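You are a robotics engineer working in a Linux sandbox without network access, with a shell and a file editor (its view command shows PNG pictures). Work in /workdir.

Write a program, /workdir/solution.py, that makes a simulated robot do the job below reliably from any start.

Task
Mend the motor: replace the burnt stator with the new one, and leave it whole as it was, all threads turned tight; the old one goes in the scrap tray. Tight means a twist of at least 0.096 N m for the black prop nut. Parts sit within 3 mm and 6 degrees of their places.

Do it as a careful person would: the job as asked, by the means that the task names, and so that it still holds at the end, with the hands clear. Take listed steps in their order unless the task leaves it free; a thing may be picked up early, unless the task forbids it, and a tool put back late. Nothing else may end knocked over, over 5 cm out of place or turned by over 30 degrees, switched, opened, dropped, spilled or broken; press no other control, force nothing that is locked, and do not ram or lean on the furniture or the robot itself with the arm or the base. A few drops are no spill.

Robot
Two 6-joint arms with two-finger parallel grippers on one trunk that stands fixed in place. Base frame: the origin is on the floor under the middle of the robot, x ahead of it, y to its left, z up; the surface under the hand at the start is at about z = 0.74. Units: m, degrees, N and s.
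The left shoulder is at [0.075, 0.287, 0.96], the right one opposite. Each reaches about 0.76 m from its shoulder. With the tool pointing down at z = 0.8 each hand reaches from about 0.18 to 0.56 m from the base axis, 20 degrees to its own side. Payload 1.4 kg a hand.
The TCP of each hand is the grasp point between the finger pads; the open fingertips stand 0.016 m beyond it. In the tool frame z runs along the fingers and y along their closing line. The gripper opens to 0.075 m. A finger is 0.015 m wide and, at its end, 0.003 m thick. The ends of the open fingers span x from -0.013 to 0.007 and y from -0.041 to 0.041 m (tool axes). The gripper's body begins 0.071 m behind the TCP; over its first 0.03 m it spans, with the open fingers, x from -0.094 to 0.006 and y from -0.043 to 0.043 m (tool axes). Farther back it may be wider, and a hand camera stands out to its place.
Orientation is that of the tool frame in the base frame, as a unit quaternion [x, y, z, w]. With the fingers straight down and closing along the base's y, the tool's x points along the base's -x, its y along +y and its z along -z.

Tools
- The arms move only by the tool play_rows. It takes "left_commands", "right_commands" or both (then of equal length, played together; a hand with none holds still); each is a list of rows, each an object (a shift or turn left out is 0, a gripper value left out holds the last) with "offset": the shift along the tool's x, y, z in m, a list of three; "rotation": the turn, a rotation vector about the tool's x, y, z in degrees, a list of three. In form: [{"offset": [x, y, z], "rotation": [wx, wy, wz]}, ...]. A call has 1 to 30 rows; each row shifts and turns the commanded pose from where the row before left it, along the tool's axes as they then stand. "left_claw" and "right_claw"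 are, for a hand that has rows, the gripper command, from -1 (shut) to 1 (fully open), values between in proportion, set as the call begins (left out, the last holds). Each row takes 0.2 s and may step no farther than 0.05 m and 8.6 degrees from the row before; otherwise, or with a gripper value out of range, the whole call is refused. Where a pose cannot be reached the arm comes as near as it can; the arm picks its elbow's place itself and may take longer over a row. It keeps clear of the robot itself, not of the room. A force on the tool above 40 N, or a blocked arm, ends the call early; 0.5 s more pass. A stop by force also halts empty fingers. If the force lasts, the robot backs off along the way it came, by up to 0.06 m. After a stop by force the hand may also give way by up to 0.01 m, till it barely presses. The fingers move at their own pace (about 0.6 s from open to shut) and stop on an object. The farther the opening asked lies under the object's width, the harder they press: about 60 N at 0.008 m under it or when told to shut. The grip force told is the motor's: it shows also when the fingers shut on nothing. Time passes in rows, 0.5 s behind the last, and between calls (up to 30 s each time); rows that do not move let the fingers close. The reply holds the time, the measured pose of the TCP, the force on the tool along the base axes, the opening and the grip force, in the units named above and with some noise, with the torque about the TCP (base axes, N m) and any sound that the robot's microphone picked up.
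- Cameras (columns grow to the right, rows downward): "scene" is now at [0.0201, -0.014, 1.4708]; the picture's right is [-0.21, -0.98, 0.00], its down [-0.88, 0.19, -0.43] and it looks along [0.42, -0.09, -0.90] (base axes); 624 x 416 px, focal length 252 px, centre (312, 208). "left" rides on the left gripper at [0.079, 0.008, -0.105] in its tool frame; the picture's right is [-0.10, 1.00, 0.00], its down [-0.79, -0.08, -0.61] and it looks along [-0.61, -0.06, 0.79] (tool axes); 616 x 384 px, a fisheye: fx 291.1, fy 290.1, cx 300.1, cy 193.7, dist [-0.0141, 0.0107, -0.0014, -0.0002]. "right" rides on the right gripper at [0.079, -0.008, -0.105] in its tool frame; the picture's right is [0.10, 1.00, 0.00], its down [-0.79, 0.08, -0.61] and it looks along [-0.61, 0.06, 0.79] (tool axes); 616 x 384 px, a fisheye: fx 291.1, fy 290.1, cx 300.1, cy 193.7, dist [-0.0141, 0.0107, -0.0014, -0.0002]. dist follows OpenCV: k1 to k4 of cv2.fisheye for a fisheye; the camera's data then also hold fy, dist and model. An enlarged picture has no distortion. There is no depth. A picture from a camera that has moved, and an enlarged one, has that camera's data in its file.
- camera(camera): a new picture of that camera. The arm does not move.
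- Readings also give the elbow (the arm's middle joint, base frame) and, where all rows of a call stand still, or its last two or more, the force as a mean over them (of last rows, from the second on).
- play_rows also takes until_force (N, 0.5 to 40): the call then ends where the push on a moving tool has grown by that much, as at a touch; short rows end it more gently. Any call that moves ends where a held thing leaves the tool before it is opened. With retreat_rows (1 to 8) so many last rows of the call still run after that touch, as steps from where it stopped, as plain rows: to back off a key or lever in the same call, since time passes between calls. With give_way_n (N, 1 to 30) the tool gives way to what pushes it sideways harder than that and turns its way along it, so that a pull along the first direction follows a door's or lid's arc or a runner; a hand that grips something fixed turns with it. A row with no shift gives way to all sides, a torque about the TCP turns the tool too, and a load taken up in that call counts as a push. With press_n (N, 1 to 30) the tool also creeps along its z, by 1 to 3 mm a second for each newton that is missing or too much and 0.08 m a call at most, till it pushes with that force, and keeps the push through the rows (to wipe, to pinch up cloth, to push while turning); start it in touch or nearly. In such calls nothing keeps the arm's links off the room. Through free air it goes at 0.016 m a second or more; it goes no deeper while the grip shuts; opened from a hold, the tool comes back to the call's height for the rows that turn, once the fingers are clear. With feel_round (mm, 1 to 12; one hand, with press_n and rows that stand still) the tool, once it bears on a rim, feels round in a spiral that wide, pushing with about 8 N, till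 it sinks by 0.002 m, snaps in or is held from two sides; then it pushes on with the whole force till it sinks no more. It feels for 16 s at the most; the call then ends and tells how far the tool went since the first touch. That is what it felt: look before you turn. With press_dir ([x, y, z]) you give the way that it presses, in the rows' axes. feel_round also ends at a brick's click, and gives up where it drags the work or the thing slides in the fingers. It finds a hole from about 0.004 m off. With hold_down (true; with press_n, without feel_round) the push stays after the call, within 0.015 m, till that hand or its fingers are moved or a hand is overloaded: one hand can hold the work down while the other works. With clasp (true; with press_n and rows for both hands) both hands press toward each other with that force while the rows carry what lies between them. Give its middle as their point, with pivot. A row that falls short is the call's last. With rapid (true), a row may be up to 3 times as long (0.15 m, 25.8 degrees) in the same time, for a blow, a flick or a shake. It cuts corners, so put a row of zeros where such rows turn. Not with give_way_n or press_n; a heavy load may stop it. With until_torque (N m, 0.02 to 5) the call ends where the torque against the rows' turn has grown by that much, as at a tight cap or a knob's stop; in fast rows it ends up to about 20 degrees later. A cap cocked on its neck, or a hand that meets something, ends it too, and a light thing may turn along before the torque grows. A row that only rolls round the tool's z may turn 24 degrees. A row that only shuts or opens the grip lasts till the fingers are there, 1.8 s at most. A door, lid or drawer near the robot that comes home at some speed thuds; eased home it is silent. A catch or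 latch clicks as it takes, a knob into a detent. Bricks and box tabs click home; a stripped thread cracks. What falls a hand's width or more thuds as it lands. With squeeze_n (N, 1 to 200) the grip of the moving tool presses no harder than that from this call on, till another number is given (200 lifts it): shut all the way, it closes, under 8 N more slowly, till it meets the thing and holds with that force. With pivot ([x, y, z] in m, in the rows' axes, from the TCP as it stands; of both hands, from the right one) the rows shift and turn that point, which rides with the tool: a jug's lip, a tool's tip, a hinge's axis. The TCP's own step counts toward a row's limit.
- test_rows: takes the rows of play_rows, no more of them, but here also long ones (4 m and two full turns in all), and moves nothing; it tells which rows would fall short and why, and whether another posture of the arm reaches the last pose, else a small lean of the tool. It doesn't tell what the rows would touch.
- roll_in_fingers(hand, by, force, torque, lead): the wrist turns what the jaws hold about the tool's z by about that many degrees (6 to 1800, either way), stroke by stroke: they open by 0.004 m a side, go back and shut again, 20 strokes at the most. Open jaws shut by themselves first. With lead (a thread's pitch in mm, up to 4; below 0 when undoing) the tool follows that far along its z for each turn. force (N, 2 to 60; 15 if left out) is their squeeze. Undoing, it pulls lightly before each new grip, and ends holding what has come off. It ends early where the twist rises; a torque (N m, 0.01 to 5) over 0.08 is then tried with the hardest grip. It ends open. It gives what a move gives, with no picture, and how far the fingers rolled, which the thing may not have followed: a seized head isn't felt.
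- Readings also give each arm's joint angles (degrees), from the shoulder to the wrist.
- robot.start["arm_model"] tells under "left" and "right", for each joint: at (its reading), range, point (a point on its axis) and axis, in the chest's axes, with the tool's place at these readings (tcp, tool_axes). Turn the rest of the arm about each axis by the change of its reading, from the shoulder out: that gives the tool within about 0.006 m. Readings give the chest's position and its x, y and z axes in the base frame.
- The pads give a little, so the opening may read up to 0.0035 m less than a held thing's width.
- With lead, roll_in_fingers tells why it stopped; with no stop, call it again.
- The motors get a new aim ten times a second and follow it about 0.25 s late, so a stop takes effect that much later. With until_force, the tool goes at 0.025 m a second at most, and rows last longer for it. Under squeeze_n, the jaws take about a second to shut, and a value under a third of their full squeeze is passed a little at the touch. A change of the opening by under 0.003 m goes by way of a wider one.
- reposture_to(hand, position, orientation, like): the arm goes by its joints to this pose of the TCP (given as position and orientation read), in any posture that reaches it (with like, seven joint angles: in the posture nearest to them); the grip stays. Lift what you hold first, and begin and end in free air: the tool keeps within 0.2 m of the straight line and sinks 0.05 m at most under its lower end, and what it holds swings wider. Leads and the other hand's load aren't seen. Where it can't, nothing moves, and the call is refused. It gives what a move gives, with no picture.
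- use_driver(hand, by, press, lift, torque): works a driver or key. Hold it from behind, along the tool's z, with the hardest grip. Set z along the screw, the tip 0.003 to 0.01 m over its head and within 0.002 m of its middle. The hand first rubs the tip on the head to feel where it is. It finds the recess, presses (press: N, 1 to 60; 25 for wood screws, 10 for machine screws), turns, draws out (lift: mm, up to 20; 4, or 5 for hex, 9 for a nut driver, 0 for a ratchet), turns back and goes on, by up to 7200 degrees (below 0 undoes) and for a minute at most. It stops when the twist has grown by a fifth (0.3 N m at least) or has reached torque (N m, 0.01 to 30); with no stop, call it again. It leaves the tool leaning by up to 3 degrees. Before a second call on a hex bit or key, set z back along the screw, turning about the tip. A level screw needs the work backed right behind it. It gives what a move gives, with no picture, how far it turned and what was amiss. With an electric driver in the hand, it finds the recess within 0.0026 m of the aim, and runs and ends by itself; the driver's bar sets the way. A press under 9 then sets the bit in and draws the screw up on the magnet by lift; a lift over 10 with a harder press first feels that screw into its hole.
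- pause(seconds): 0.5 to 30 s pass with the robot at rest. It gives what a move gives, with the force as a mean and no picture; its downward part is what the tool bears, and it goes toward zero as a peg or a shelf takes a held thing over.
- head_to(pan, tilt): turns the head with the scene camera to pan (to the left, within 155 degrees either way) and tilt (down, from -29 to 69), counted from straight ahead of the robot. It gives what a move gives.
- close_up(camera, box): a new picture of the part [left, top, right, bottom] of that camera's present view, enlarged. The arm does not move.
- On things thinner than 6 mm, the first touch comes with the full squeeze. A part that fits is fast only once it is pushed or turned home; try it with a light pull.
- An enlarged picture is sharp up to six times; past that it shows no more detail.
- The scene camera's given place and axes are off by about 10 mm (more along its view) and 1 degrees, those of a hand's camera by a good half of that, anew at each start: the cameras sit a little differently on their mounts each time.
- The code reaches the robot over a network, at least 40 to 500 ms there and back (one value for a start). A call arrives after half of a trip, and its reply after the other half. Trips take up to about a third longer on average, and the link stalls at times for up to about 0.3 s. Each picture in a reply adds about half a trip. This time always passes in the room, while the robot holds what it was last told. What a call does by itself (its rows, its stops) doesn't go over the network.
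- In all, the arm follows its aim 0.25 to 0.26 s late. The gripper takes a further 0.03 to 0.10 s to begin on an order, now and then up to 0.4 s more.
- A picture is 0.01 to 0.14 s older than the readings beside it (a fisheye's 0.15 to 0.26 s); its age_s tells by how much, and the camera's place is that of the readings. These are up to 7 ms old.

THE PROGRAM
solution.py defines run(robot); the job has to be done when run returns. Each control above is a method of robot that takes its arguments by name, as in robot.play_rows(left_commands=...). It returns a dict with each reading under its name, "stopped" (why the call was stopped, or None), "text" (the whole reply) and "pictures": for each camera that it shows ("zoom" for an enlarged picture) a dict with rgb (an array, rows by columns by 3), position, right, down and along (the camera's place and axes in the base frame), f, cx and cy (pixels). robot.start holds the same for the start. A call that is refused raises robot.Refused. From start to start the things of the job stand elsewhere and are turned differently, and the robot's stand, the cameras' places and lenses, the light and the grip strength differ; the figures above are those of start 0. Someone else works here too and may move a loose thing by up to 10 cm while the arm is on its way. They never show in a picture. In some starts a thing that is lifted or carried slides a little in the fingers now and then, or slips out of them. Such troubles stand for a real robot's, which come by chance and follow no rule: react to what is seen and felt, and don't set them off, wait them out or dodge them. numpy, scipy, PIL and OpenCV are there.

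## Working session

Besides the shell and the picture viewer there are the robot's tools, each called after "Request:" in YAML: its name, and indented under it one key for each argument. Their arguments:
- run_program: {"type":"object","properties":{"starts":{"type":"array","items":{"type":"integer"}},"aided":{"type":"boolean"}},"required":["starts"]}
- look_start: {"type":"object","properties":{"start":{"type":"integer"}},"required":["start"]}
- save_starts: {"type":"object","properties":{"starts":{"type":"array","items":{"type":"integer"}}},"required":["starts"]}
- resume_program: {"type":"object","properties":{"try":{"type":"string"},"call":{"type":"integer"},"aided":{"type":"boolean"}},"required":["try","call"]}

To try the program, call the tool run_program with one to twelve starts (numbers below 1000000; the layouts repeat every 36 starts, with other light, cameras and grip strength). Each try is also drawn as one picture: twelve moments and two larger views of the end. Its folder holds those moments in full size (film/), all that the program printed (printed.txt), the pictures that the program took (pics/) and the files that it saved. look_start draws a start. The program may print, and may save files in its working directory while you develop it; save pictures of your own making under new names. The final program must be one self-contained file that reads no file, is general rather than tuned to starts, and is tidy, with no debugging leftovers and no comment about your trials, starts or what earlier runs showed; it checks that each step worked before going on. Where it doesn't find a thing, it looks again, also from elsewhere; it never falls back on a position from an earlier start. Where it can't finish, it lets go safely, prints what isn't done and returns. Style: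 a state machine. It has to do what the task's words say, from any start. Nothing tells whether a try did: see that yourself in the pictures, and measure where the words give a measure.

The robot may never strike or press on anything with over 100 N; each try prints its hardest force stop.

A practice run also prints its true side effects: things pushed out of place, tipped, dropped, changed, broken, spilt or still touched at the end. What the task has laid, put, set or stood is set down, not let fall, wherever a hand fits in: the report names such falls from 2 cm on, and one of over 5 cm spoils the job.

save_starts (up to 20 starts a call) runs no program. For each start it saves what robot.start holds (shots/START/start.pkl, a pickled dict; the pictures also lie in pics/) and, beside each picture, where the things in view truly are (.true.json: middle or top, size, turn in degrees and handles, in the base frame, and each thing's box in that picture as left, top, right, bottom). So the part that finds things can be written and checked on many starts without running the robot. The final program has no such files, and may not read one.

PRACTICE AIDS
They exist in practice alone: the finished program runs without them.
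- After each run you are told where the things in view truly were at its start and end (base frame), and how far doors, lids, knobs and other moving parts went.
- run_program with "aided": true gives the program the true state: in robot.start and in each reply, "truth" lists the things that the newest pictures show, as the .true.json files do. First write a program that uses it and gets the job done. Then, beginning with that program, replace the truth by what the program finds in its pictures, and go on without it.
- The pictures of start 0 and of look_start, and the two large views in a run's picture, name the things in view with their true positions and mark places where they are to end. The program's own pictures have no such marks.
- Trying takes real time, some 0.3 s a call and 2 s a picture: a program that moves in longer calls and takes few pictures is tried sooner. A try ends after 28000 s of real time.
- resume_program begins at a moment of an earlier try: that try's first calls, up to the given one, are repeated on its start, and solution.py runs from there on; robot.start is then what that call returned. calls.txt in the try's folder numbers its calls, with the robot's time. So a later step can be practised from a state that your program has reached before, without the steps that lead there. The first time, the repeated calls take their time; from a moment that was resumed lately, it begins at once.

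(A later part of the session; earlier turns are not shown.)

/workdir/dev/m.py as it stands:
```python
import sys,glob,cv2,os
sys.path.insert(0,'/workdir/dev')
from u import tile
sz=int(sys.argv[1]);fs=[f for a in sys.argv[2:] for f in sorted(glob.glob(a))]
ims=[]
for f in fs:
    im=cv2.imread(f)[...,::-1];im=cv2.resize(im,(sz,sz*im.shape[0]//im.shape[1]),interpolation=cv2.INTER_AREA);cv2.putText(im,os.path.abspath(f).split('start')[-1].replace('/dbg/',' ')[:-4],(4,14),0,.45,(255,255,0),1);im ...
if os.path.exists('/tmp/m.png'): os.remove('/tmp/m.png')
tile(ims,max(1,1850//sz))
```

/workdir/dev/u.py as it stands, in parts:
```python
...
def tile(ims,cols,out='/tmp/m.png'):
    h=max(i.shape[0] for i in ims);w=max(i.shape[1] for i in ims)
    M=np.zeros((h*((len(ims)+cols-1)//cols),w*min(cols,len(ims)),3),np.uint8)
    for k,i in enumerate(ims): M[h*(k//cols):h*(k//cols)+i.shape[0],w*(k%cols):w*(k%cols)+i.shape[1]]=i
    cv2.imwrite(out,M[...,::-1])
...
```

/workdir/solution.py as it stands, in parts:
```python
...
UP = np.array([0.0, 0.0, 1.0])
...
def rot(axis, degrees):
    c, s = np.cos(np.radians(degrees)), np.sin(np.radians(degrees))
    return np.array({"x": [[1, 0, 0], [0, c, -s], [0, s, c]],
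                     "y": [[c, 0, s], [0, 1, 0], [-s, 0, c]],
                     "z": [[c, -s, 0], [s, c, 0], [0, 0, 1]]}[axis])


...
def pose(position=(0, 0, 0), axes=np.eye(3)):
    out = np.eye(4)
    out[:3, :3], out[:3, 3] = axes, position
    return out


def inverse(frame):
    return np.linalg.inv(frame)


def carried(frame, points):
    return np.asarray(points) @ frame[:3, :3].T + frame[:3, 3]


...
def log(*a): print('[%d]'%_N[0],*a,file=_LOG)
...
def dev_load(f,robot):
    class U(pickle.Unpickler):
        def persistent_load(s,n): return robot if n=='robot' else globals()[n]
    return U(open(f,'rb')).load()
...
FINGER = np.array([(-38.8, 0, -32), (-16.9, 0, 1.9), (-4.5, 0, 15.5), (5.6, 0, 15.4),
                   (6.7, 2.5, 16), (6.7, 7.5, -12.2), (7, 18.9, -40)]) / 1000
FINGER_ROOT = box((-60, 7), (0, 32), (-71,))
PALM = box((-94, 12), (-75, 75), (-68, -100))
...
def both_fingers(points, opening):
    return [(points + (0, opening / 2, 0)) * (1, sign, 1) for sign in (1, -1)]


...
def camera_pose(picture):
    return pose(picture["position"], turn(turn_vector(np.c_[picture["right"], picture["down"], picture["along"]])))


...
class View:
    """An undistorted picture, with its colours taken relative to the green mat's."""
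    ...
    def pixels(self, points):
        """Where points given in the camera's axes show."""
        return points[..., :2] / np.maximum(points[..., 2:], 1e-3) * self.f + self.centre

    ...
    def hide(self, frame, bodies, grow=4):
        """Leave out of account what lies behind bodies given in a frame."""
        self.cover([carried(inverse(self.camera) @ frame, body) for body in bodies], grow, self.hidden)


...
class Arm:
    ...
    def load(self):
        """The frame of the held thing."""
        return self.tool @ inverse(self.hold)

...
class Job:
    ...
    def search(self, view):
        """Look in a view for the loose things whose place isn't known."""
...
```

```bash
cd /workdir/runs/; for s in 12 10; do echo == $s; grep -v "^ \." 023_start$s/log.txt | grep -v TRUTH | grep -v -E "\] (hold|bare|sight|STATE|likely)" | sed -e 's/recognise //' | cut -c1-130; done | tail -n 140 | awk '!/q0.9|q1.0|q0.8/'; ls 023_start12/dbg | tail -8;  ls 023_start10/dbg | tail -5
```

```text
[230] floor -2.1
[233] MOVE propeller left cost 0.57 lean -0 yaws [42, -90] goal [ 0.32   -0.0625  0.74  ] -90
[238] propeller q0.71 c0.99 [439.   29.  815.3] d [-0.  -0.1 -1.1] yaw 42.3 tilt 0.0
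[251] propeller q0.37 c0.97 [440.3  28.5 868. ] d [ 0.7 -0.3  0. ] yaw 42.4 tilt 0.3
[251] SLID
[251] propeller q0.66 c0.97 [438.9  27.6 870.7] d [-0.8 -1.1  2.8] yaw 42.4 tilt 0.4
[255] propeller q0.58 c0.96 [317.6 -61.7 766.7] d [-0.1  0.1 -0. ] yaw -89.7 tilt 0.5
[259] floor 5.7
[262] propeller q0.62 c0.97 [318.3 -63.1 745.7] d [ 0.6 -1.   0. ] yaw -89.6 tilt 0.2
[262] MOVE bell left cost 0.78 lean 5 yaws [-63, -45] goal [0.505 0.14  0.74 ] 60
[277] TROUBLE the bell doesn't come off
[279] MOVE bell left cost 0.87 lean 5 yaws [-78, -45] goal [0.515  0.1325 0.74  ] 75
[308] floor -2.8
[311] MOVE burnt stator left cost 0.75 lean 20 yaws [-48, -1] goal [0.6029 0.1903 0.744 ] 89
[313] burnt stator q0.57 c0.99 [439.   29.  785.6] d [-0.1 -0.  -0.4] yaw 36.6 tilt 0.0
[316] burnt stator q0.52 c0.98 [439.   29.  785.6] d [-0.1 -0.1  0. ] yaw 38.7 tilt 0.0
[316] TROUBLE the burnt stator doesn't show where it was
[318] MOVE burnt stator left cost 0.73 lean 20 yaws [-23, -1] goal [0.6029 0.1903 0.744 ] 59
[320] burnt stator q0.62 c0.99 [439.   29.  785.4] d [ 0.  -0.  -0.1] yaw 39.6 tilt 0.0
[323] burnt stator q0.58 c0.99 [439.   29.  785.5] d [-0.  -0.   0.1] yaw 32.6 tilt 0.0
[335] burnt stator q0.72 c0.98 [440.8  27.4 866.9] d [ 0.9 -0.5  0.1] yaw 33.7 tilt 0.1
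[339] burnt stator q0.76 c0.99 [595.4 193.6 767.5] d [-0.3  0.1  0.1] yaw 60.0 tilt 0.6
[346] floor 0.8
[349] burnt stator q0.71 c0.99 [597.2 192.3 741.8] d [ 1.6 -1.7  0.2] yaw 65.3 tilt 0.2
[349] MOVE new stator left cost 6.82 lean 46 yaws [-15, -15] goal [ 0.3875 -0.08    0.74  ] -15
[365] floor 2.9
[366] new stator q0.72 c0.16 [675.   34.3 741.8] d [-3.1 -2.4 -1.3] yaw -26.9 tilt 0.3
[375] new stator q0.76 c0.20 [383.1 -78.  763.8] d [-0.1  0.2 -0. ] yaw -13.9 tilt 1.1
[379] floor 3.8
[382] new stator q0.79 c0.27 [385.9 -79.  744. ] d [ 1.6 -0.1  0.2] yaw -12.9 tilt 0.2
[382] MOVE new stator left cost 0.22 lean 10 yaws [-103, -57] goal [0.439 0.029 0.786] 33
[384] new stator q0.78 c0.40 [385.2 -85.1 742. ] d [-0.7 -6.  -2. ] yaw -8.0 tilt 0.3
[392] floor 0.8
[399] new stator q0.57 c0.37 [385.6 -82.3 761.7] d [ 1.7 -2.3  0.1] yaw -12.0 tilt 0.5
[403] new stator q0.63 c0.37 [437.5  30.3 861.4] d [-0.   0.1  0.1] yaw 32.6 tilt 0.7
[421] new stator q0.61 c0.34 [438.2  29.6 816. ] d [ 0. -0. -0.] yaw 32.5 tilt 0.3
[445] seat -1.5
[448] MOVE bell left cost 0.19 lean 5 yaws [-45, -78] goal [0.439 0.029 0.794] 42
[458] floor 0.5
[465] bell q0.78 c0.47 [512.6 132.8 759.1] d [ 0.  -0.3  0.7] yaw 74.8 tilt 1.0
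[486] seat -0.8
[489] MOVE propeller left cost 0.20 lean -0 yaws [-90, 42] goal [0.439 0.029 0.816] 42
[491] propeller q0.70 c0.97 [313.1 -60.8 743.2] d [-5.3  2.2 -2.5] yaw -89.5 tilt 1.4
[499] floor -1.6
[500] propeller q0.61 c0.98 [311.5 -63.3 741.6] d [-1.6 -2.4  0. ] yaw -89.7 tilt 0.0
[506] propeller q0.20 c0.97 [311.8 -64.1 763.5] d [-0.1 -1.3  0. ] yaw -89.9 tilt 0.1
[506] SLID
[506] propeller q0.60 c0.96 [311.9 -62.1 766.5] d [0.1 0.6 3. ] yaw -89.9 tilt 1.5
[510] propeller q0.62 c0.97 [439.1  29.3 863. ] d [0.  0.1 0.1] yaw 41.7 tilt 0.7
[519] MISS
[523] propeller q0.63 c0.97 [437.8  30.3 863.2] d [-0.  0.  0.] yaw 41.7 tilt 0.6
[541] seat -0.3
[544] propeller q0.79 c0.99 [438.9  29.2 815.9] d [-0.1  0.2 -0.1] yaw 41.8 tilt 0.0
[544] MOVE collar left cost 0.34 lean -0 yaws [45, 43] goal [0.439 0.029 0.826] 43
[552] floor 1.8
[583] seat -1.5
[586] MOVE prop nut left cost 0.13 lean 5 yaws [0, 27] goal [0.439 0.029 0.835] 42
[588] prop nut q0.70 c1.00 [494.1 190.8 735.4] d [ 3.2 -2.4  0.3] yaw 14.2 tilt 0.6
[595] floor 1.8
[596] prop nut q0.53 c1.00 [492.8 188.6 737.2] d [-1.3 -2.2 -0.1] yaw 14.0 tilt 0.1
[596] TROUBLE the prop nut doesn't show where it was
== 10
[6] fingers right 0.96 [3.8107 4.1965 5.5012]
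[10] MOVE spinner right cost 0.21 lean -0 yaws [19, 15] goal [ 0.385 -0.08   0.74 ] 0
[23] TROUBLE the spinner doesn't come off
[25] MOVE spinner right cost 0.21 lean -0 yaws [18, 15] goal [ 0.385 -0.08   0.74 ] 0
[37] TROUBLE the spinner doesn't come off
[39] MOVE spinner right cost 0.21 lean -0 yaws [18, 15] goal [ 0.385 -0.08   0.74 ] 0
[59] spinner q0.66 c0.96 [385.3 -80.6 767.7] d [-0.  0. -0.] yaw 0.7 tilt 0.1
[66] floor 0.4
[69] MOVE prop nut right cost 0.09 lean -0 yaws [19, 19] goal [ 0.3948 -0.1788  0.835 ] 4
[150] prop nut q0.74 c0.99 [ 394.8 -178.8  839.2] d [ 0. -0. -0.] yaw 3.7 tilt 0.0
[194] prop nut q0.74 c0.99 [ 394.9 -178.8  841.4] d [0.1 0.  0.1] yaw 3.9 tilt 0.0
[221] MOVE prop nut right cost 0.29 lean 1 yaws [-31] goal [ 0.32  -0.285  0.74 ] -105
[233] floor -2.4
[236] prop nut q0.72 c1.00 [ 319.  -284.5  737.6] d [ 0.3 -0.1  0. ] yaw -104.3 tilt 0.0
[236] MOVE collar right cost 0.35 lean -0 yaws [4, 45] goal [ 0.435  -0.0775  0.74  ] 45
[261] floor 1.5
[264] MOVE propeller right cost 0.30 lean -0 yaws [4, 40] goal [ 0.315 -0.085  0.74 ] 40
[266] propeller q0.72 c0.99 [ 394.7 -178.8  815.4] d [-0.1  0.  -0.6] yaw 3.4 tilt 0.0
[269] propeller q0.71 c0.99 [ 394.7 -178.8  815.4] d [-0.   0.1 -0. ] yaw 3.4 tilt 0.0
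[279] propeller q0.43 c0.96 [ 396.9 -177.7  868.4] d [0.4 0.2 0. ] yaw 3.4 tilt 0.3
[279] SLID
[279] propeller q0.67 c0.96 [ 394.9 -177.9  870.8] d [-1.5 -0.   2.5] yaw 3.4 tilt 0.9
[283] propeller q0.64 c0.95 [313.3 -84.4 767. ] d [ 0.  -0.1  0. ] yaw 39.7 tilt 0.2
[288] floor 3.9
[291] propeller q0.52 c0.96 [313.1 -82.9 743.9] d [-0.  2.  0.] yaw 40.0 tilt 0.1
[291] TROUBLE the propeller doesn't show where it was
557_collar.jpg
559_sight.jpg
562_collar.jpg
563_sight.jpg
586_collar.jpg
586_sight.jpg
588_prop_nut.jpg
596_prop_nut.jpg
269_sight.jpg
279_propeller.jpg
279_slid.pkl
283_propeller.jpg
291_propeller.jpg
```

```bash
cd /workdir/runs; python3 ../dev/m.py 600 023_start10/dbg/269_propeller.jpg 023_start10/dbg/279_propeller.jpg 023_start10/dbg/291_propeller.jpg 023_start12/dbg/596_prop_nut.jpg 023_start22/dbg/287_burnt*.jpg 023_start12/dbg/403_new*.jpg; ls 023_start10/pics | tail -4; python3 -c "
import cv2;print(cv2.imread('023_start10/dbg/269_propeller.jpg').shape)"
```

```text
328_zoom.json
328_zoom.png
336_zoom.json
336_zoom.png
(616, 616, 3)
```

View /tmp/m.png

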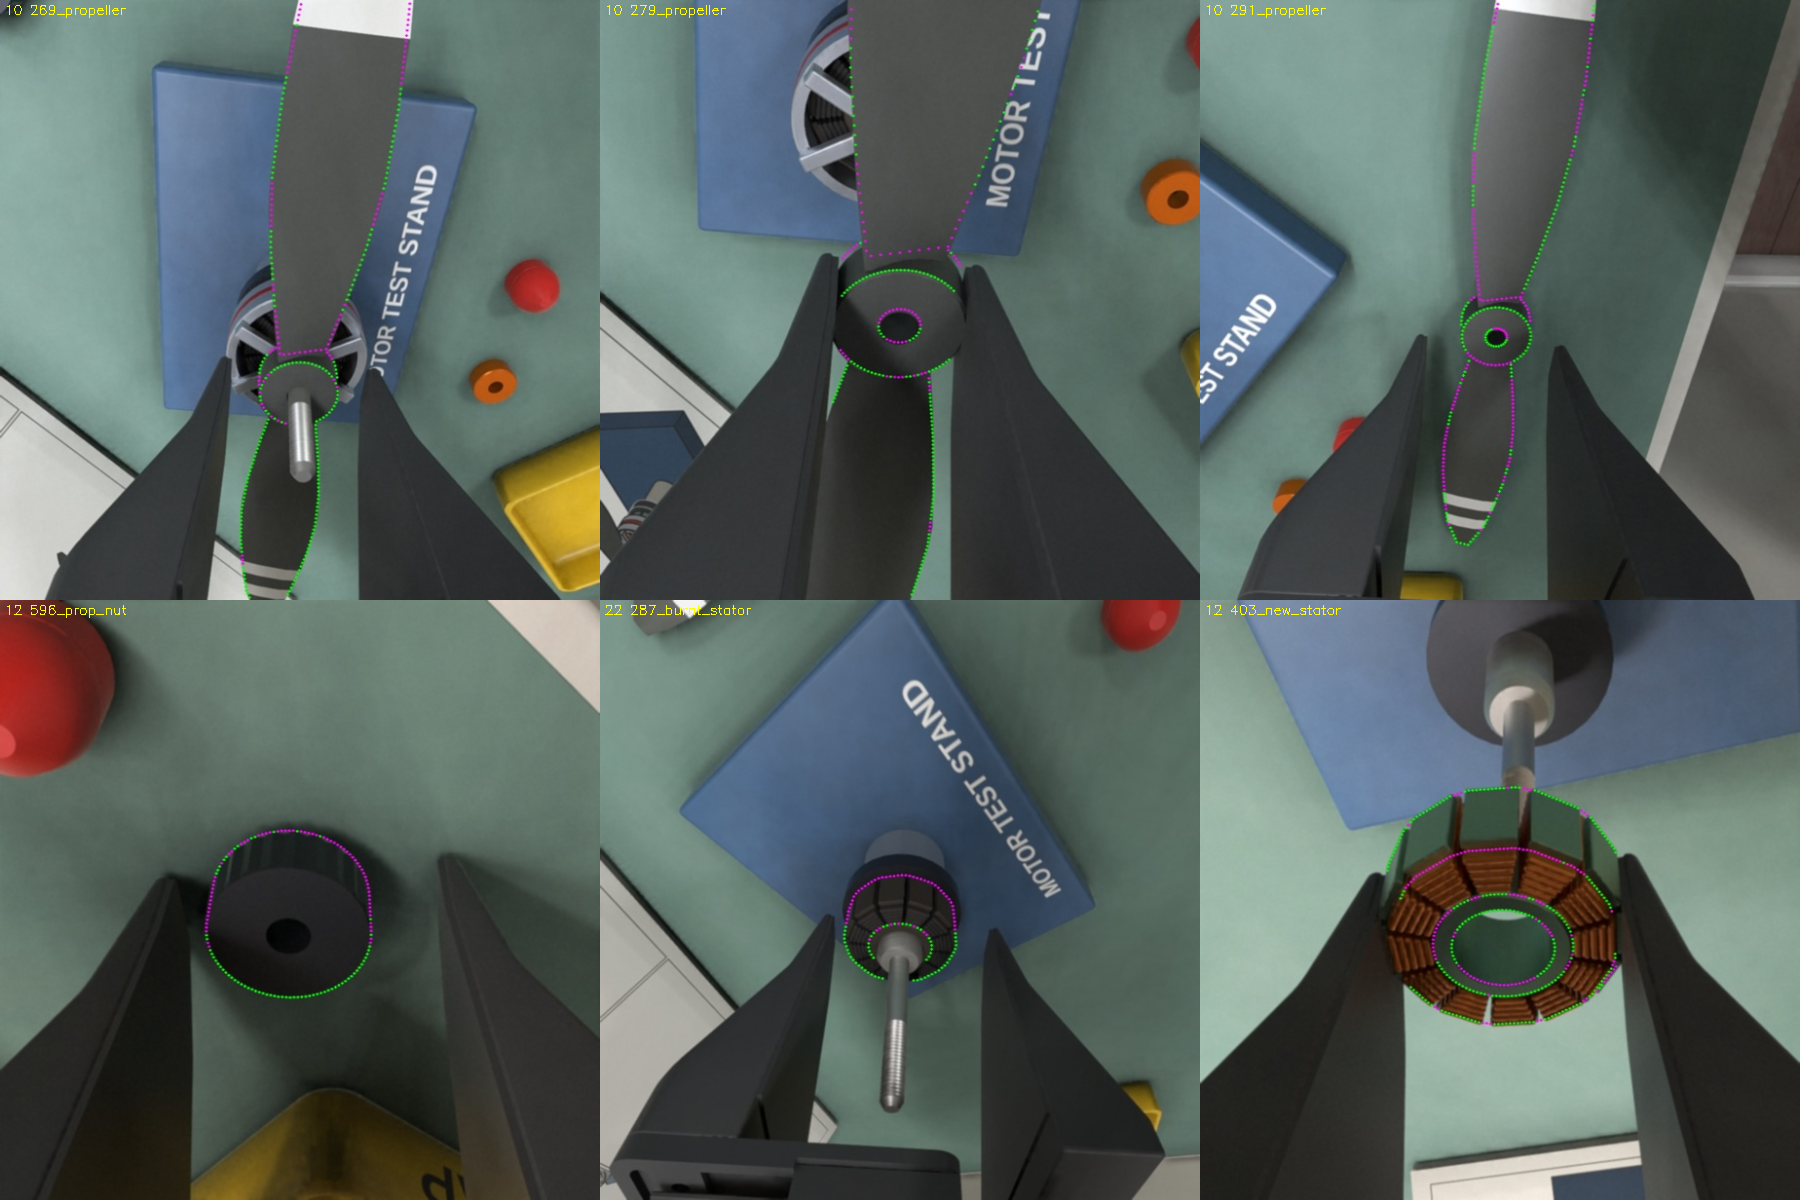

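```bash
cd /workdir/runs; grep -E "^ \.(1[4-9]|2[0-3]|4[5-9]|5[0-4]) |^\[(1[4-9]|2[0-3]|4[5-9]|5[0-4])\] " 023_start10/log.txt | cut -c1-190; echo; grep -E "^ \.(26[8-9]|27[0-7]) |^\[(26[8-9]|27[0-7])\] " 023_start12/log.txt | cut -c1-190; nproc; tail -3 023_start12/calls.txt
```

```text
 .14 r 5  t 28.1 p [ 394.1 -179.   860.6] lag [-0.7 -0.3  2.4] [0.3 0.1 0.3] F [-0.31, -0.26, 0.64] Tz 0.01 w 33.0 0.1 
[15] sight q1.00 0.94 moved [ 0.5 -0.6  0.3] turn 0.1 twist 3.6
[15] recognise spinner q1.00 c0.99 [ 394.8 -178.8  848.8] d [ 0.  -0.   0.1] yaw 3.2 tilt 0.0
 .16 r 3  t 30.0 p [ 394.5 -178.6  855.6] lag [-0.9 -0.1  1.7] [0.3 0.1 0.6] F [0.35, 0.21, 0.37] Tz -0.01 w 33.0 0.1 
 .17 r 2 {'squeeze_n': 200, 'right_claw': -1.0} t 31.3 p [ 394.5 -178.8  855.5] lag [-0.8 -0.3  1.6] [0.5 0.2 0.5] F [-1.48, -0.43, 0.21] Tz 0.06 w 16.6 53.8 
 .18 r 3  t 32.6 p [ 394.5 -179.   855.7] lag [-0.8 -0.6  0.6] [0.5 0.2 0.5] F [-2.74, -0.76, -1.09] Tz 0.03 w 16.6 52.5 
 .19 r 3  t 34.0 p [ 394.4 -178.7  855.9] lag [-0.9 -0.3 -0.4] [0.5 0.2 0.5] F [-2.62, -0.92, -3.42] Tz 0.03 w 16.6 52.6 
 .20 r 3  t 35.3 p [ 394.4 -178.7  855.9] lag [-0.9 -0.3 -1.6] [0.5 0.2 0.5] F [-1.66, -0.99, -3.38] Tz 0.04 w 16.6 53.1 
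[21]       TRUTH red spinner [0.386, -0.17] [0.848, 0.869] yaw -177.0 tilt 0
 .21 r 3  t 36.7 p [ 394.5 -178.7  856.3] lag [-0.8 -0.3 -2.4] [0.5 0.2 0.5] F [-2.72, -1.01, -5.57] Tz -0.01 w 16.6 52.9 
[22]       TRUTH red spinner [0.386, -0.17] [0.848, 0.869] yaw -177.0 tilt 0
 .22 r 3  t 38.0 p [ 394.6 -178.6  855.5] lag [-0.7 -0.2  0.8] [0.5 0.2 0.5] F [-0.41, -0.61, 0.14] Tz -0.02 w 16.6 53.2 
 .23 r 1 {'right_claw': -0.125} t 39.2 p [ 394.3 -178.1  855.6] lag [-1.1  0.3  0.9] [0.2 0.2 0.5] F [-0.04, -0.04, 0.78] Tz 0.0 w 32.6 0.1 
[23] TROUBLE the spinner doesn't come off
[23] STATE recover spinner cpu 5
[23] STATE survey spinner cpu 5
 .45 r 3  t 78.3 p [ 393.8 -179.2  855.5] lag [-2.6  1.2  1.3] [ 0.1  0.5 -0.6] F [-2.17, -0.32, 0.25] Tz 0.01 w 32.6 0.0 
 .46 r 3  t 79.7 p [ 393.9 -179.1  855.5] lag [-3.   1.1  0.8] [ 0.1  0.5 -0.6] F [-1.55, -0.14, 0.39] Tz -0.01 w 32.6 0.1 
 .47 r 2 {'squeeze_n': 200, 'right_claw': -1.0} t 81.0 p [ 394.  -179.2  855.6] lag [-2.9  1.   0.9] [ 0.3  0.6 -0.6] F [-1.02, 0.84, 0.93] Tz 0.01 w 16.6 53.0 
 .48 r 3  t 82.3 p [ 394.1 -179.2  855.7] lag [-2.8  1.  -0.2] [ 0.3  0.6 -0.6] F [-2.08, 1.04, -0.81] Tz 0.01 w 16.6 52.8 
 .49 r 3  t 83.7 p [ 394.1 -179.2  855.9] lag [-2.8  0.9 -1.2] [ 0.3  0.6 -0.6] F [-2.92, 0.53, -2.95] Tz 0.01 w 16.6 52.8 
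[50]       TRUTH red spinner [0.386, -0.17] [0.85, 0.87] yaw -177.0 tilt 0
 .50 r 3  t 85.0 p [ 394.6 -179.   857.2] lag [-2.3  1.1 -1.1] [ 0.3  0.6 -0.6] F [-0.56, 0.18, 0.06] Tz -0.03 w 16.6 53.4 heard: pop
[51]       TRUTH red spinner [0.386, -0.17] [0.85, 0.871] yaw -177.0 tilt 0
 .51 r 3  t 86.4 p [ 394.5 -179.1  857.9] lag [-2.4  1.  -1.6] [ 0.3  0.6 -0.6] F [-0.57, 0.11, -0.6] Tz -0.04 w 16.6 52.9 
 .52 r 3  t 87.7 p [ 394.4 -179.1  858.2] lag [-2.5  1.  -2.5] [ 0.3  0.6 -0.6] F [0.18, 0.59, -0.57] Tz -0.03 w 16.6 52.9 
[53]       TRUTH red spinner [0.386, -0.17] [0.852, 0.872] yaw -177.0 tilt 0
 .53 r 3  t 89.0 p [ 394.5 -179.3  859.3] lag [-2.3  0.7 -2.6] [ 0.3  0.8 -0.6] F [-0.59, 0.15, -1.23] Tz -0.06 w 16.6 53.6 
[54]       TRUTH red spinner [0.389, -0.169] [0.867, 0.887] yaw -177.0 tilt 1
 .54 r 6 {'squeeze_n': 200, 'right_claw': -1.0} t 91.0 p [ 397.2 -178.   875.1] lag [ 0.2  2.  -2.3] [ 0.5  0.2 -0.6] F [0.49, 0.45, -1.17] Tz -0.05 w 16.6 52.6 

 .268 l 3  t 518.2 p [438.4  29.5 802. ] lag [-0.7  2.   1.6] [ 0.3 -0.  -0.4] F [-0.51, 0.17, 0.64] Tz 0.02 w 56.9 0.1 
[269]       TRUTH motor bell [0.428, 0.034] [0.794, 0.816] yaw -137.0 tilt 0
 .269 l 2 {'squeeze_n': 200, 'left_claw': -1.0} t 519.6 p [438.4  29.6 801.9] lag [-0.7  2.1  1.5] [ 0.2 -0.1 -0.4] F [0.65, -0.68, 3.61] Tz -0.03 w 40.6 55.9 
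 .270 l 3  t 521.0 p [438.3  29.2 802. ] lag [-0.8  1.7  0.4] [ 0.2 -0.1 -0.4] F [-0.86, 0.62, 2.23] Tz 0.0 w 40.6 55.9 
 .271 l 3  t 522.4 p [438.3  29.1 802.4] lag [-0.8  1.6 -0.4] [ 0.2 -0.1 -0.4] F [0.32, -0.39, 1.24] Tz 0.01 w 40.6 56.0 
 .272 l 3  t 523.8 p [438.6  29.3 802.5] lag [-0.5  1.8 -1.5] [ 0.2 -0.1 -0.3] F [-0.23, 0.52, -0.74] Tz 0.0 w 40.6 56.8 
 .273 l 3  t 525.2 p [438.5  29.1 802.6] lag [-0.7  1.6 -2.7] [ 0.1 -0.2 -0.4] F [1.37, -1.41, -0.61] Tz -0.03 w 40.6 55.7 
[274]       TRUTH motor bell [0.429, 0.033] [0.795, 0.817] yaw -137.0 tilt 0
 .274 l 3  t 526.5 p [438.8  29.  803.7] lag [-0.4  1.5 -2.8] [ 0.1 -0.2 -0.4] F [-0.56, 0.4, -1.07] Tz -0.04 w 40.6 56.4 
 .275 l 3  t 527.9 p [438.7  28.8 803.9] lag [-0.5  1.3 -3.8] [ 0.1 -0.2 -0.4] F [-0.37, 0.49, -1.15] Tz -0.02 w 40.6 56.3 
 .276 l 3  t 529.3 p [439.   29.  803.2] lag [-0.2  1.5  0.8] [ 0.1 -0.2 -0.2] F [-1.09, 0.9, -0.11] Tz -0.01 w 40.6 56.0 
[277]       TRUTH motor bell [0.429, 0.033] [0.794, 0.816] yaw -137.0 tilt 0
 .277 l 1 {'left_claw': 0.512} t 530.5 p [438.7  28.3 803.1] lag [-0.5  0.8  0.7] [ 0.2 -0.3 -0.5] F [-2.06, 1.36, 0.22] Tz 0.0 w 56.6 0.1 
[277] TROUBLE the bell doesn't come off
[277] STATE recover bell cpu 14
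[277] STATE survey bell cpu 14
2
594 1015.0 s play_rows
595 1016.4 s play_rows
596 1016.7 s close_up
```

```bash
cd /workdir/runs; awk '/^ \./{for(i=1;i<=NF;i++) if($i=="t") t=$(i+1)} /STATE/{printf "%s %s %s t=%s; ", $1,$3,$4,t}' 023_start12/log.txt; echo; grep -E "^ \.(39[0-9]|4[0-4][0-9]) |^\[(39[0-9]|4[0-4][0-9])\] " 023_start12/log.txt | sed -e 's/ Tz.*//' | cut -c1-150
```

```text
[0] survey None t=; [8] choose None t=15.5; [8] pick_up spinner t=15.5; [25] lay_down spinner t=40.8; [42] choose spinner t=67.2; [42] loosen prop t=67.2; [185] lay_down prop t=385.3; [202] choose prop t=411.1; [202] pick_up collar t=411.1; [218] lay_down collar t=437.0; [233] choose collar t=459.1; [233] pick_up propeller t=459.1; [251] lay_down propeller t=487.1; [262] choose propeller t=506.4; [262] pick_up bell t=506.4; [277] recover bell t=530.5; [277] survey bell t=530.5; [279] choose bell t=535.1; [279] pick_up bell t=535.1; [295] lay_down bell t=562.8; [311] choose bell t=587.0; [311] pick_up burnt t=587.0; [316] recover burnt t=596.6; [316] survey burnt t=596.6; [318] choose burnt t=601.8; [318] pick_up burnt t=601.8; [335] lay_down burnt t=630.4; [349] choose burnt t=652.3; [349] pick_up new t=652.3; [371] lay_down new t=686.3; [382] choose new t=705.2; [382] pick_up new t=705.2; [399] put_on new t=734.0; [448] choose new t=799.3; [448] pick_up bell t=799.3; [465] put_on bell t=827.1; [489] choose bell t=861.9; [489] pick_up propeller t=861.9; [506] put_on propeller t=887.6; [544] choose propeller t=940.3; [544] pick_up collar t=940.3; [557] put_on collar t=960.1; [586] choose collar t=1000.1; [586] pick_up prop t=1000.1; 
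 .390 l 3  t 722.5 p [385.2 -84.8 750. ] lag [-1.3  1.2  3.2] [ 0.2  0.3 -0.4] F [-2.8, 3.17, 2.2]
 .391 l 3  t 723.9 p [385.3 -84.5 749.5] lag [-1.3  1.5  4.7] [ 0.4  0.1 -0.3] F [-1.1, 0.01, 6.92]
 .392 l 3  t 725.3 p [385.5 -84.6 749.9] lag [-1.1  1.4  2.2] [ 0.4  0.1 -0.3] F [-2.64, 2.52, 4.3]
[392] floor 0.8
[393] recognise new stator q0.87 c0.38 [386.  -82.7 742.7] d [ 0.8  2.4 -0.1] yaw -11.4 tilt 0.7
 .394 l 3  t 727.3 p [386.2 -83.2 750.2] lag [-0.9  0.9  0.7] [ 0.1 -0.1  0.7] F [0.55, -2.48, 4.29]
 .395 l 3  t 728.7 p [386.2 -83.1 750.2] lag [-0.7  0.7 -0.3] [ 0.1 -0.1  0.7] F [0.3, -2.35, 4.15]
 .396 l 3  t 730.1 p [386.1 -83.1 750.5] lag [-0.7  0.5 -0.8] [ 0.1 -0.1  0.5] F [0.96, -2.85, 3.0]
[397]       TRUTH stator [0.376, -0.076] [0.741, 0.757] yaw -70.0 tilt 0
 .397 l 2 {'squeeze_n': 200, 'left_claw': -1.0} t 732.0 p [387.9 -84.8 751.9] lag [ 1.  -1.2  0.6] [-0.1 -0.3  0.4] F [-1.15, 1.43, 0.46]
[398]       TRUTH stator [0.374, -0.073] [0.758, 0.775] yaw -70.0 tilt 1
 .398 l 6  t 734.0 p [385.9 -82.2 770.8] lag [-0.9  1.2 -5.5] [0.5 0.2 0.5] F [0.54, -0.19, -1.46]
[399] recognise new stator q0.57 c0.37 [385.6 -82.3 761.7] d [ 1.7 -2.3  0.1] yaw -12.0 tilt 0.5
[399] hold [0.1 0.2 9.1] [-89.   -9.7   0.1]
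[399] STATE put_on new stator cpu 21
[400]       TRUTH stator [0.426, 0.034] [0.867, 0.884] yaw -26.0 tilt 1
 .400 l 16  t 738.6 p [438.4  29.5 876.4] lag [-0.6  0.3 -0.7] [ 0.3  0.6 -0.6] F [1.51, -0.9, -0.19]
[401] sight q1.00 0.94 moved [-1.3 -0.4 -0.9] turn 0.8 twist 2.8
[402]       TRUTH stator [0.426, 0.034] [0.862, 0.879] yaw -26.0 tilt 1
 .402 l 3  t 740.5 p [437.7  30.3 870.4] lag [-1.8  1.2 -2.4] [ 0.6  0.8 -0.2] F [0.12, -0.14, -0.82]
[403] recognise new stator q0.63 c0.37 [437.5  30.3 861.4] d [-0.   0.1  0.1] yaw 32.6 tilt 0.7
[403] hold [0.1 0.  9. ] [-89.   -9.5  -0. ]
[404] sight q1.00 0.95 moved [-0.7 -1.  -0.1] turn 0.2 twist 2.7
[405]       TRUTH stator [0.427, 0.033] [0.862, 0.879] yaw -26.0 tilt 1
 .405 l 3  t 743.2 p [438.5  28.5 869.7] lag [-2.2  0.5  0.3] [0.5 0.2 0. ] F [-0.97, 0.35, -0.49]
[406]       TRUTH stator [0.429, 0.032] [0.862, 0.878] yaw -26.0 tilt 1
 .406 l 3  t 744.6 p [439.9  28.1 868.9] lag [-1.3 -0.3  1.1] [ 0.2 -0.1  0.1] F [-0.01, -0.09, 0.1]
[407]       TRUTH stator [0.427, 0.033] [0.858, 0.875] yaw -26.0 tilt 1
 .407 l 3  t 746.0 p [438.5  29.  865.9] lag [-2.2  0.1 -0.7] [0.3 0.1 0. ] F [0.87, -0.76, -0.37]
[408]       TRUTH stator [0.428, 0.034] [0.858, 0.875] yaw -26.0 tilt 1
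 .408 l 3  t 747.4 p [439.1  29.6 866. ] lag [-1.9  0.5 -1.2] [0.3 0.1 0.1] F [-0.12, -0.25, -0.54]
 .409 l 3  t 748.8 p [438.9  29.3 866.1] lag [-2.   0.5 -1.7] [0.4 0.1 0.1] F [0.22, -0.1, -0.96]
 .411 l 3  t 750.6 p [438.8  29.2 866. ] lag [-2.2  0.4 -0.6] [0.3 0.1 0. ] F [0.66, -0.49, 0.05]
[412]       TRUTH stator [0.428, 0.034] [0.858, 0.875] yaw -26.0 tilt 1
 .412 l 3  t 752.0 p [439.1  29.8 865.5] lag [-2.   1.   0.1] [0.3 0.1 0.1] F [0.99, -0.8, 0.29]
 .413 l 3  t 753.4 p [439.1  29.8 865.3] lag [-2.   1.3  1.1] [0.3 0.1 0.1] F [-0.72, 0.17, -0.2]
[414]       TRUTH stator [0.428, 0.034] [0.856, 0.873] yaw -26.0 tilt 1
 .414 l 3  t 754.8 p [438.6  29.6 863.6] lag [-2.4  1.3  0.6] [0.3 0.1 0.1] F [0.64, -0.43, -0.05]
 .415 l 3  t 756.1 p [438.9  28.9 863.2] lag [-2.3  0.8  1.4] [0.4 0.1 0.1] F [-1.93, 1.36, -0.36]
 .416 l 3  t 757.5 p [439.5  28.9 863.2] lag [-1.9  0.8  2.5] [ 0.4 -0.   0.1] F [-1.13, 0.66, 0.01]
[417]       TRUTH stator [0.429, 0.034] [0.854, 0.871] yaw -26.0 tilt 1
 .417 l 3  t 758.9 p [439.7  28.7 861. ] lag [-1.6  0.5  1.5] [ 0.2 -0.1  0.1] F [0.24, -0.06, -0.22]
[418]       TRUTH stator [0.428, 0.034] [0.852, 0.868] yaw -26.0 tilt 1
 .418 l 3  t 760.3 p [439.2  29.2 859.4] lag [-1.9  0.8  1.1] [ 0.4 -0.   0.1] F [0.34, -0.2, 0.02]
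[419] sight q1.00 0.95 moved [0.1 0.  0.5] turn 0.1 twist 2.6
[420]       TRUTH stator [0.427, 0.035] [0.817, 0.834] yaw -26.0 tilt 1
 .420 l 7  t 763.1 p [438.3  29.7 825. ] lag [-0.8  0.6  1.6] [ 0.1 -0.   0.1] F [-0.39, 0.0, 0.04]
[421] recognise new stator q0.61 c0.34 [438.2  29.6 816. ] d [ 0. -0. -0.] yaw 32.5 tilt 0.3
[421] hold [ 0.1 -0.   9. ] [-88.8  -9.2  -0.1]
[422] sight q1.00 0.91 moved [0.1 0.2 0.2] turn 0.2 twist 2.6
[423]       TRUTH stator [0.427, 0.035] [0.81, 0.827] yaw -26.0 tilt 0
 .423 l 3  t 765.5 p [438.3  30.2 818.2] lag [-1.6  1.6  1.3] [ 0.3  0.2 -0.1] F [-2.4, 1.31, -0.55]
[424]       TRUTH stator [0.428, 0.034] [0.809, 0.826] yaw -26.0 tilt 1
 .424 l 3  t 766.9 p [439.7  29.1 817.1] lag [-0.7  1.3  0.1] [ 0.1  0.1 -0.1] F [-2.39, 1.54, -0.21]
 .425 l 3  t 768.3 p [439.6  28.8 817.4] lag [-0.5  0.9 -0.5] [ 0.1  0.1 -0.2] F [-0.95, 0.43, -0.72]
 .426 l 3  t 769.7 p [439.   28.2 817.9] lag [-0.8  0.3 -0.7] [ 0.1  0.1 -0.3] F [0.89, -0.68, -0.22]
[427]       TRUTH stator [0.428, 0.035] [0.809, 0.825] yaw -26.0 tilt 0
 .427 l 3  t 771.1 p [439.1  29.7 817.3] lag [-0.8  1.2 -1.6] [ 0.2  0.2 -0.1] F [1.4, -1.4, -0.43]
 .428 l 3  t 772.5 p [439.   29.6 817.3] lag [-0.9  1.4 -2.3] [ 0.3  0.1 -0.2] F [0.92, -0.43, -0.94]
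 .429 l 3  t 773.9 p [439.1  29.3 817.6] lag [-0.8  1.3 -2.7] [ 0.3  0.1 -0.2] F [-0.75, -0.1, -1.08]
 .431 l 3  t 775.7 p [438.9  29.  817.6] lag [-1.1  1.1 -1.5] [ 0.3  0.1 -0.2] F [-0.58, 0.73, -1.37]
[432]       TRUTH stator [0.429, 0.034] [0.81, 0.826] yaw -26.0 tilt 1
 .432 l 3  t 777.1 p [439.6  28.5 818.1] lag [-0.5  0.6  0.2] [ 0.1 -0.  -0.2] F [-1.17, 0.69, -0.25]
[433]       TRUTH stator [0.428, 0.035] [0.809, 0.826] yaw -26.0 tilt 0
 .433 l 3  t 778.5 p [438.5  28.3 817.7] lag [-1.3  0.1  0.9] [ 0.3  0.1 -0.3] F [0.52, -0.54, -0.19]
[434]       TRUTH stator [0.428, 0.035] [0.809, 0.826] yaw -26.0 tilt 0
 .434 l 3  t 779.9 p [439.   28.7 817.1] lag [-1.1  0.2  1.6] [ 0.3  0.1 -0.2] F [0.01, -0.21, -0.14]
 .435 l 3  t 781.3 p [438.7  29.5 816.3] lag [-1.4  0.8  2. ] [ 0.3  0.1 -0.2] F [0.23, 0.05, 0.17]
[436]       TRUTH stator [0.428, 0.035] [0.807, 0.824] yaw -26.0 tilt 0
 .436 l 3  t 782.7 p [439.   29.2 815.1] lag [-1.3  0.6  2. ] [ 0.3  0.1 -0.2] F [-0.49, 0.45, 0.35]
[437]       TRUTH stator [0.428, 0.035] [0.807, 0.823] yaw -26.0 tilt 0
 .437 l 3  t 784.1 p [439.2  28.8 814.2] lag [-1.2  0.3  2.3] [ 0.3  0.1 -0.2] F [-0.32, 0.47, 0.45]
[438]       TRUTH stator [0.428, 0.034] [0.806, 0.822] yaw -26.0 tilt 0
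 .438 l 3  t 785.5 p [439.4  29.  813.1] lag [-0.9  0.4  2.4] [ 0.1  0.1 -0.2] F [0.22, -0.28, 0.82]
[439]       TRUTH stator [0.428, 0.034] [0.804, 0.82] yaw -26.0 tilt 0
 .439 l 3  t 786.9 p [438.7  27.9 811.6] lag [-1.5 -0.6  2.1] [ 0.   0.2 -0.3] F [-0.47, 0.08, 0.14]
[440]       TRUTH stator [0.428, 0.034] [0.789, 0.805] yaw -26.0 tilt 0
 .440 l 6  t 789.0 p [438.8  27.9 796.8] lag [-1.5 -0.6  2. ] [ 0.2  0.2 -0.3] F [-0.16, 0.2, 0.48]
[441]       TRUTH stator [0.428, 0.034] [0.788, 0.804] yaw -26.0 tilt 0
 .441 l 3  t 790.4 p [439.   27.9 795.8] lag [-1.3 -0.6  2.5] [ 0.2  0.2 -0.3] F [-0.2, 0.29, 0.25]
[442]       TRUTH stator [0.428, 0.034] [0.787, 0.803] yaw -26.0 tilt 0
 .442 l 3  t 791.8 p [439.2  28.  794.1] lag [-1.1 -0.5  2.3] [ 0.2  0.2 -0.3] F [-0.41, 0.08, 0.56]
[443]       TRUTH stator [0.428, 0.034] [0.786, 0.802] yaw -26.0 tilt 0
 .443 l 3  t 793.2 p [439.1  27.9 793.5] lag [-1.3 -0.6  3.2] [ 0.2  0.2 -0.3] F [0.09, -0.02, 2.97]
 .444 l 3  t 794.5 p [438.6  27.7 793.2] lag [-1.8 -0.8  4.4] [ 0.2  0.2 -0.3] F [1.94, -1.42, 9.51]
 .445 l 3  t 795.9 p [439.1  28.2 793.5] lag [-1.2 -0.3  2.4] [ 0.   0.2 -0.2] F [1.25, -1.13, 7.2]
[445] seat -1.5
 .446 l 1 {'left_claw': 0.328} t 797.1 p [439.3  28.8 793.1] lag [-1.   0.3  2. ] [ 0.2  0.2 -0.2] F [0.09, -0.55, 1.77]
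 .447 l 7  t 799.3 p [440.1  27.9 817.7] lag [-0.2 -0.6 -3.4] [ 0.   0.2 -0.2] F [0.72, -0.64, -0.6]
[448] sight q1.00 0.93 moved [ 0.4  0.1 -0.9] turn 0.5 twist 2.5
[448] recognise new stator q0.90 c0.45 [439.2  29.  785.5] d [ 0.1  0.  -0.5] yaw 32.4 tilt 0.0
[448] STATE choose new stator cpu 22
[448] MOVE bell left cost 0.19 lean 5 yaws [-45, -78] goal [0.439 0.029 0.794] 42
[448] STATE pick_up bell cpu 22
 .449 l 17 {'left_claw': 0.512} t 804.2 p [513.3 131.8 792.2] lag [-0.3 -1.5  2.9] [-0.4  0.4  0.4] F [-0.6, 0.14, 0.31]
```

```bash
cd /workdir/dev; cat u.py | head -40; cat > h.py <<'E'
"""offline harness: rebuild the views of a run"""
import sys,os,re,glob,json,pickle,cv2,numpy as np
os.makedirs('/tmp/w',exist_ok=True); os.chdir('/tmp/w')
sys.path.insert(0,'/workdir'); sys.path.insert(0,'/workdir/dev')
import solution as S
from solution import *
from u import tile
def pics(run):
    d='/workdir/runs/'+run
    calls=[int(l.split()[0]) for l in open(d+'/calls.txt') if 'close_up' in l]
    fs=sorted(glob.glob(d+'/pics/*_zoom.png'),key=lambda f:int(os.path.basename(f).split('_')[0]))
    assert len(fs)==len(calls),(len(fs),len(calls))
    return dict(zip(calls,fs))
def picture(f):
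    p=json.load(open(f[:-4]+'.json')); p['rgb']=cv2.imread(f)[...,::-1]; return p
def job_at(run,n):
    fs=[f for f in sorted(glob.glob('/workdir/runs/%s/st/*.pkl'%run))]
    f=min(fs,key=lambda f:abs(int(f[-8:-4])-n)+(999 if f[-8:-4]=='0000' else 0))
    return S.dev_load(f,None)
def old_view(run,n):
    L=open('/workdir/runs/%s/log.txt'%run).read().split('\n')
    last=[l for l in L if re.match(r' \.(\d+) ',l) and int(l.split()[0][1:])<n][-1]
    job=job_at(run,n); arm=job.arms[0 if last.split()[1]=='r' else 1]
    w=float(re.search(r' w ([\d.]+)',last).group(1))/1000
    p=picture(pics(run)[n]); j0=job_at(run,-999) ; j0=S.dev_load('/workdir/runs/%s/st/0000.pkl'%run,None)
    read=camera_pose(p)@j0.arms[job.arms.index(arm)].mount
    tool=pose(read[:3,3]+arm.shift,arm.twist@read[:3,:3])
    v=View(p,arm.green); v.camera=tool@inverse(arm.mount)
    halves = (np.vstack([FINGER[1:6], FINGER[5] * (1, 0, 1)]), np.vstack([FINGER[[0, 1, 5, 6]], FINGER_ROOT]))
    v.hide(tool, [PALM, *(body for half in halves for body in both_fingers(half, w))])
    v.tool=tool; v.w=w
    return v,job
def old_cases(run,name):
    out={}
    for l in open('/workdir/runs/%s/log.txt'%run):
        m=re.match(r'\[(\d+)\] recognise %s q\S+ c\S+ \[(.*?)\] d \[(.*?)\] yaw (\S+)'%name,l)
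        if m and int(m.group(1))>5: out.setdefault(int(m.group(1)),pose((np.fromstring(m.group(2),sep=' '))/1000,rot('z',float(m.group(4)))))
    return out
def drawn(view,text=''):
    im=np.ascontiguousarray((255*(view.rgb/255)**0.6).astype('u1'))
    uv,e,met=view.last[:3]
    for q,m in zip(uv,met): cv2.circle(im,tuple(np.round(np.clip(q,-999,1999)*16).astype(int)),12,(0,255,0) if m else (255,0,255),-1,cv2.LINE_AA,4)
    cv2.putText(im,text,(4,16),0,.55,(255,255,0),1); return im
def crop(im,view,frame,r,size=450):
    p=carried(inverse(view.camera),frame); c=view.pixels(p); h=r*view.f/p[2]
    M=np.array([[size/2/h,0,size/2-c[0]*size/2/h],[0,size/2/h,size/2-c[1]*size/2/h]]); return cv2.warpAffine(im,M,(size,size),flags=cv2.INTER_CUBIC)
E
cat > t1.py <<'E'
from h import *
ims=[]
for run,name,ns in (('023_start12','prop nut',(596,189,185)),('023_start22','prop nut',(176,)),('023_start22','burnt stator',(287,)),('023_start12','burnt stator',(323,335,349))):
    cs=old_cases(run,name)
    for n in ns:
        v,job=old_view(run,n)
        im=(255*np.clip(v.rgb/140,0,1)**0.7).astype('u1')
        ims.append(crop(im,v,cs[n][:3,3]+.007*UP,.018 if 'nut' in name else .026))
tile(ims,4)
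E
python3 t1.py
```

```text
import pickle,glob,numpy as np,cv2,sys
from scipy.spatial.transform import Rotation as Rot
np.set_printoptions(precision=4,suppress=True,linewidth=200)
def shots(pat,tag=None):
    o=[]
    for f in sorted(glob.glob('/workdir/runs/'+pat+'/shot*.pkl')):
        p=pickle.load(open(f,'rb'));p['file']=f
        if tag is None or p['tag'].startswith(tag): o.append(p)
    return o
def tile(ims,cols,out='/tmp/m.png'):
    h=max(i.shape[0] for i in ims);w=max(i.shape[1] for i in ims)
    M=np.zeros((h*((len(ims)+cols-1)//cols),w*min(cols,len(ims)),3),np.uint8)
    for k,i in enumerate(ims): M[h*(k//cols):h*(k//cols)+i.shape[0],w*(k%cols):w*(k%cols)+i.shape[1]]=i
    cv2.imwrite(out,M[...,::-1])
def camT(p):
    T=np.eye(4);T[:3,:3]=Rot.from_matrix(np.c_[p['right'],p['down'],p['along']]).as_matrix();T[:3,3]=p['position'];return T
def toolT(r,h):
    T=np.eye(4);T[:3,:3]=Rot.from_quat(r[h+'_orientation']).as_matrix();T[:3,3]=r[h+'_position'];return T
def draw(view,rgb=None):
    im=(view.rgb.astype('u1') if rgb is None else rgb).copy()
    if hasattr(view,'last'):
        uv,e,met=view.last[:3]
        for q,m in zip(uv,met): cv2.circle(im,tuple(np.round(q*16).astype(int)),12,(0,255,0) if m else (255,0,255),-1,cv2.LINE_AA,4)
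    return im
```

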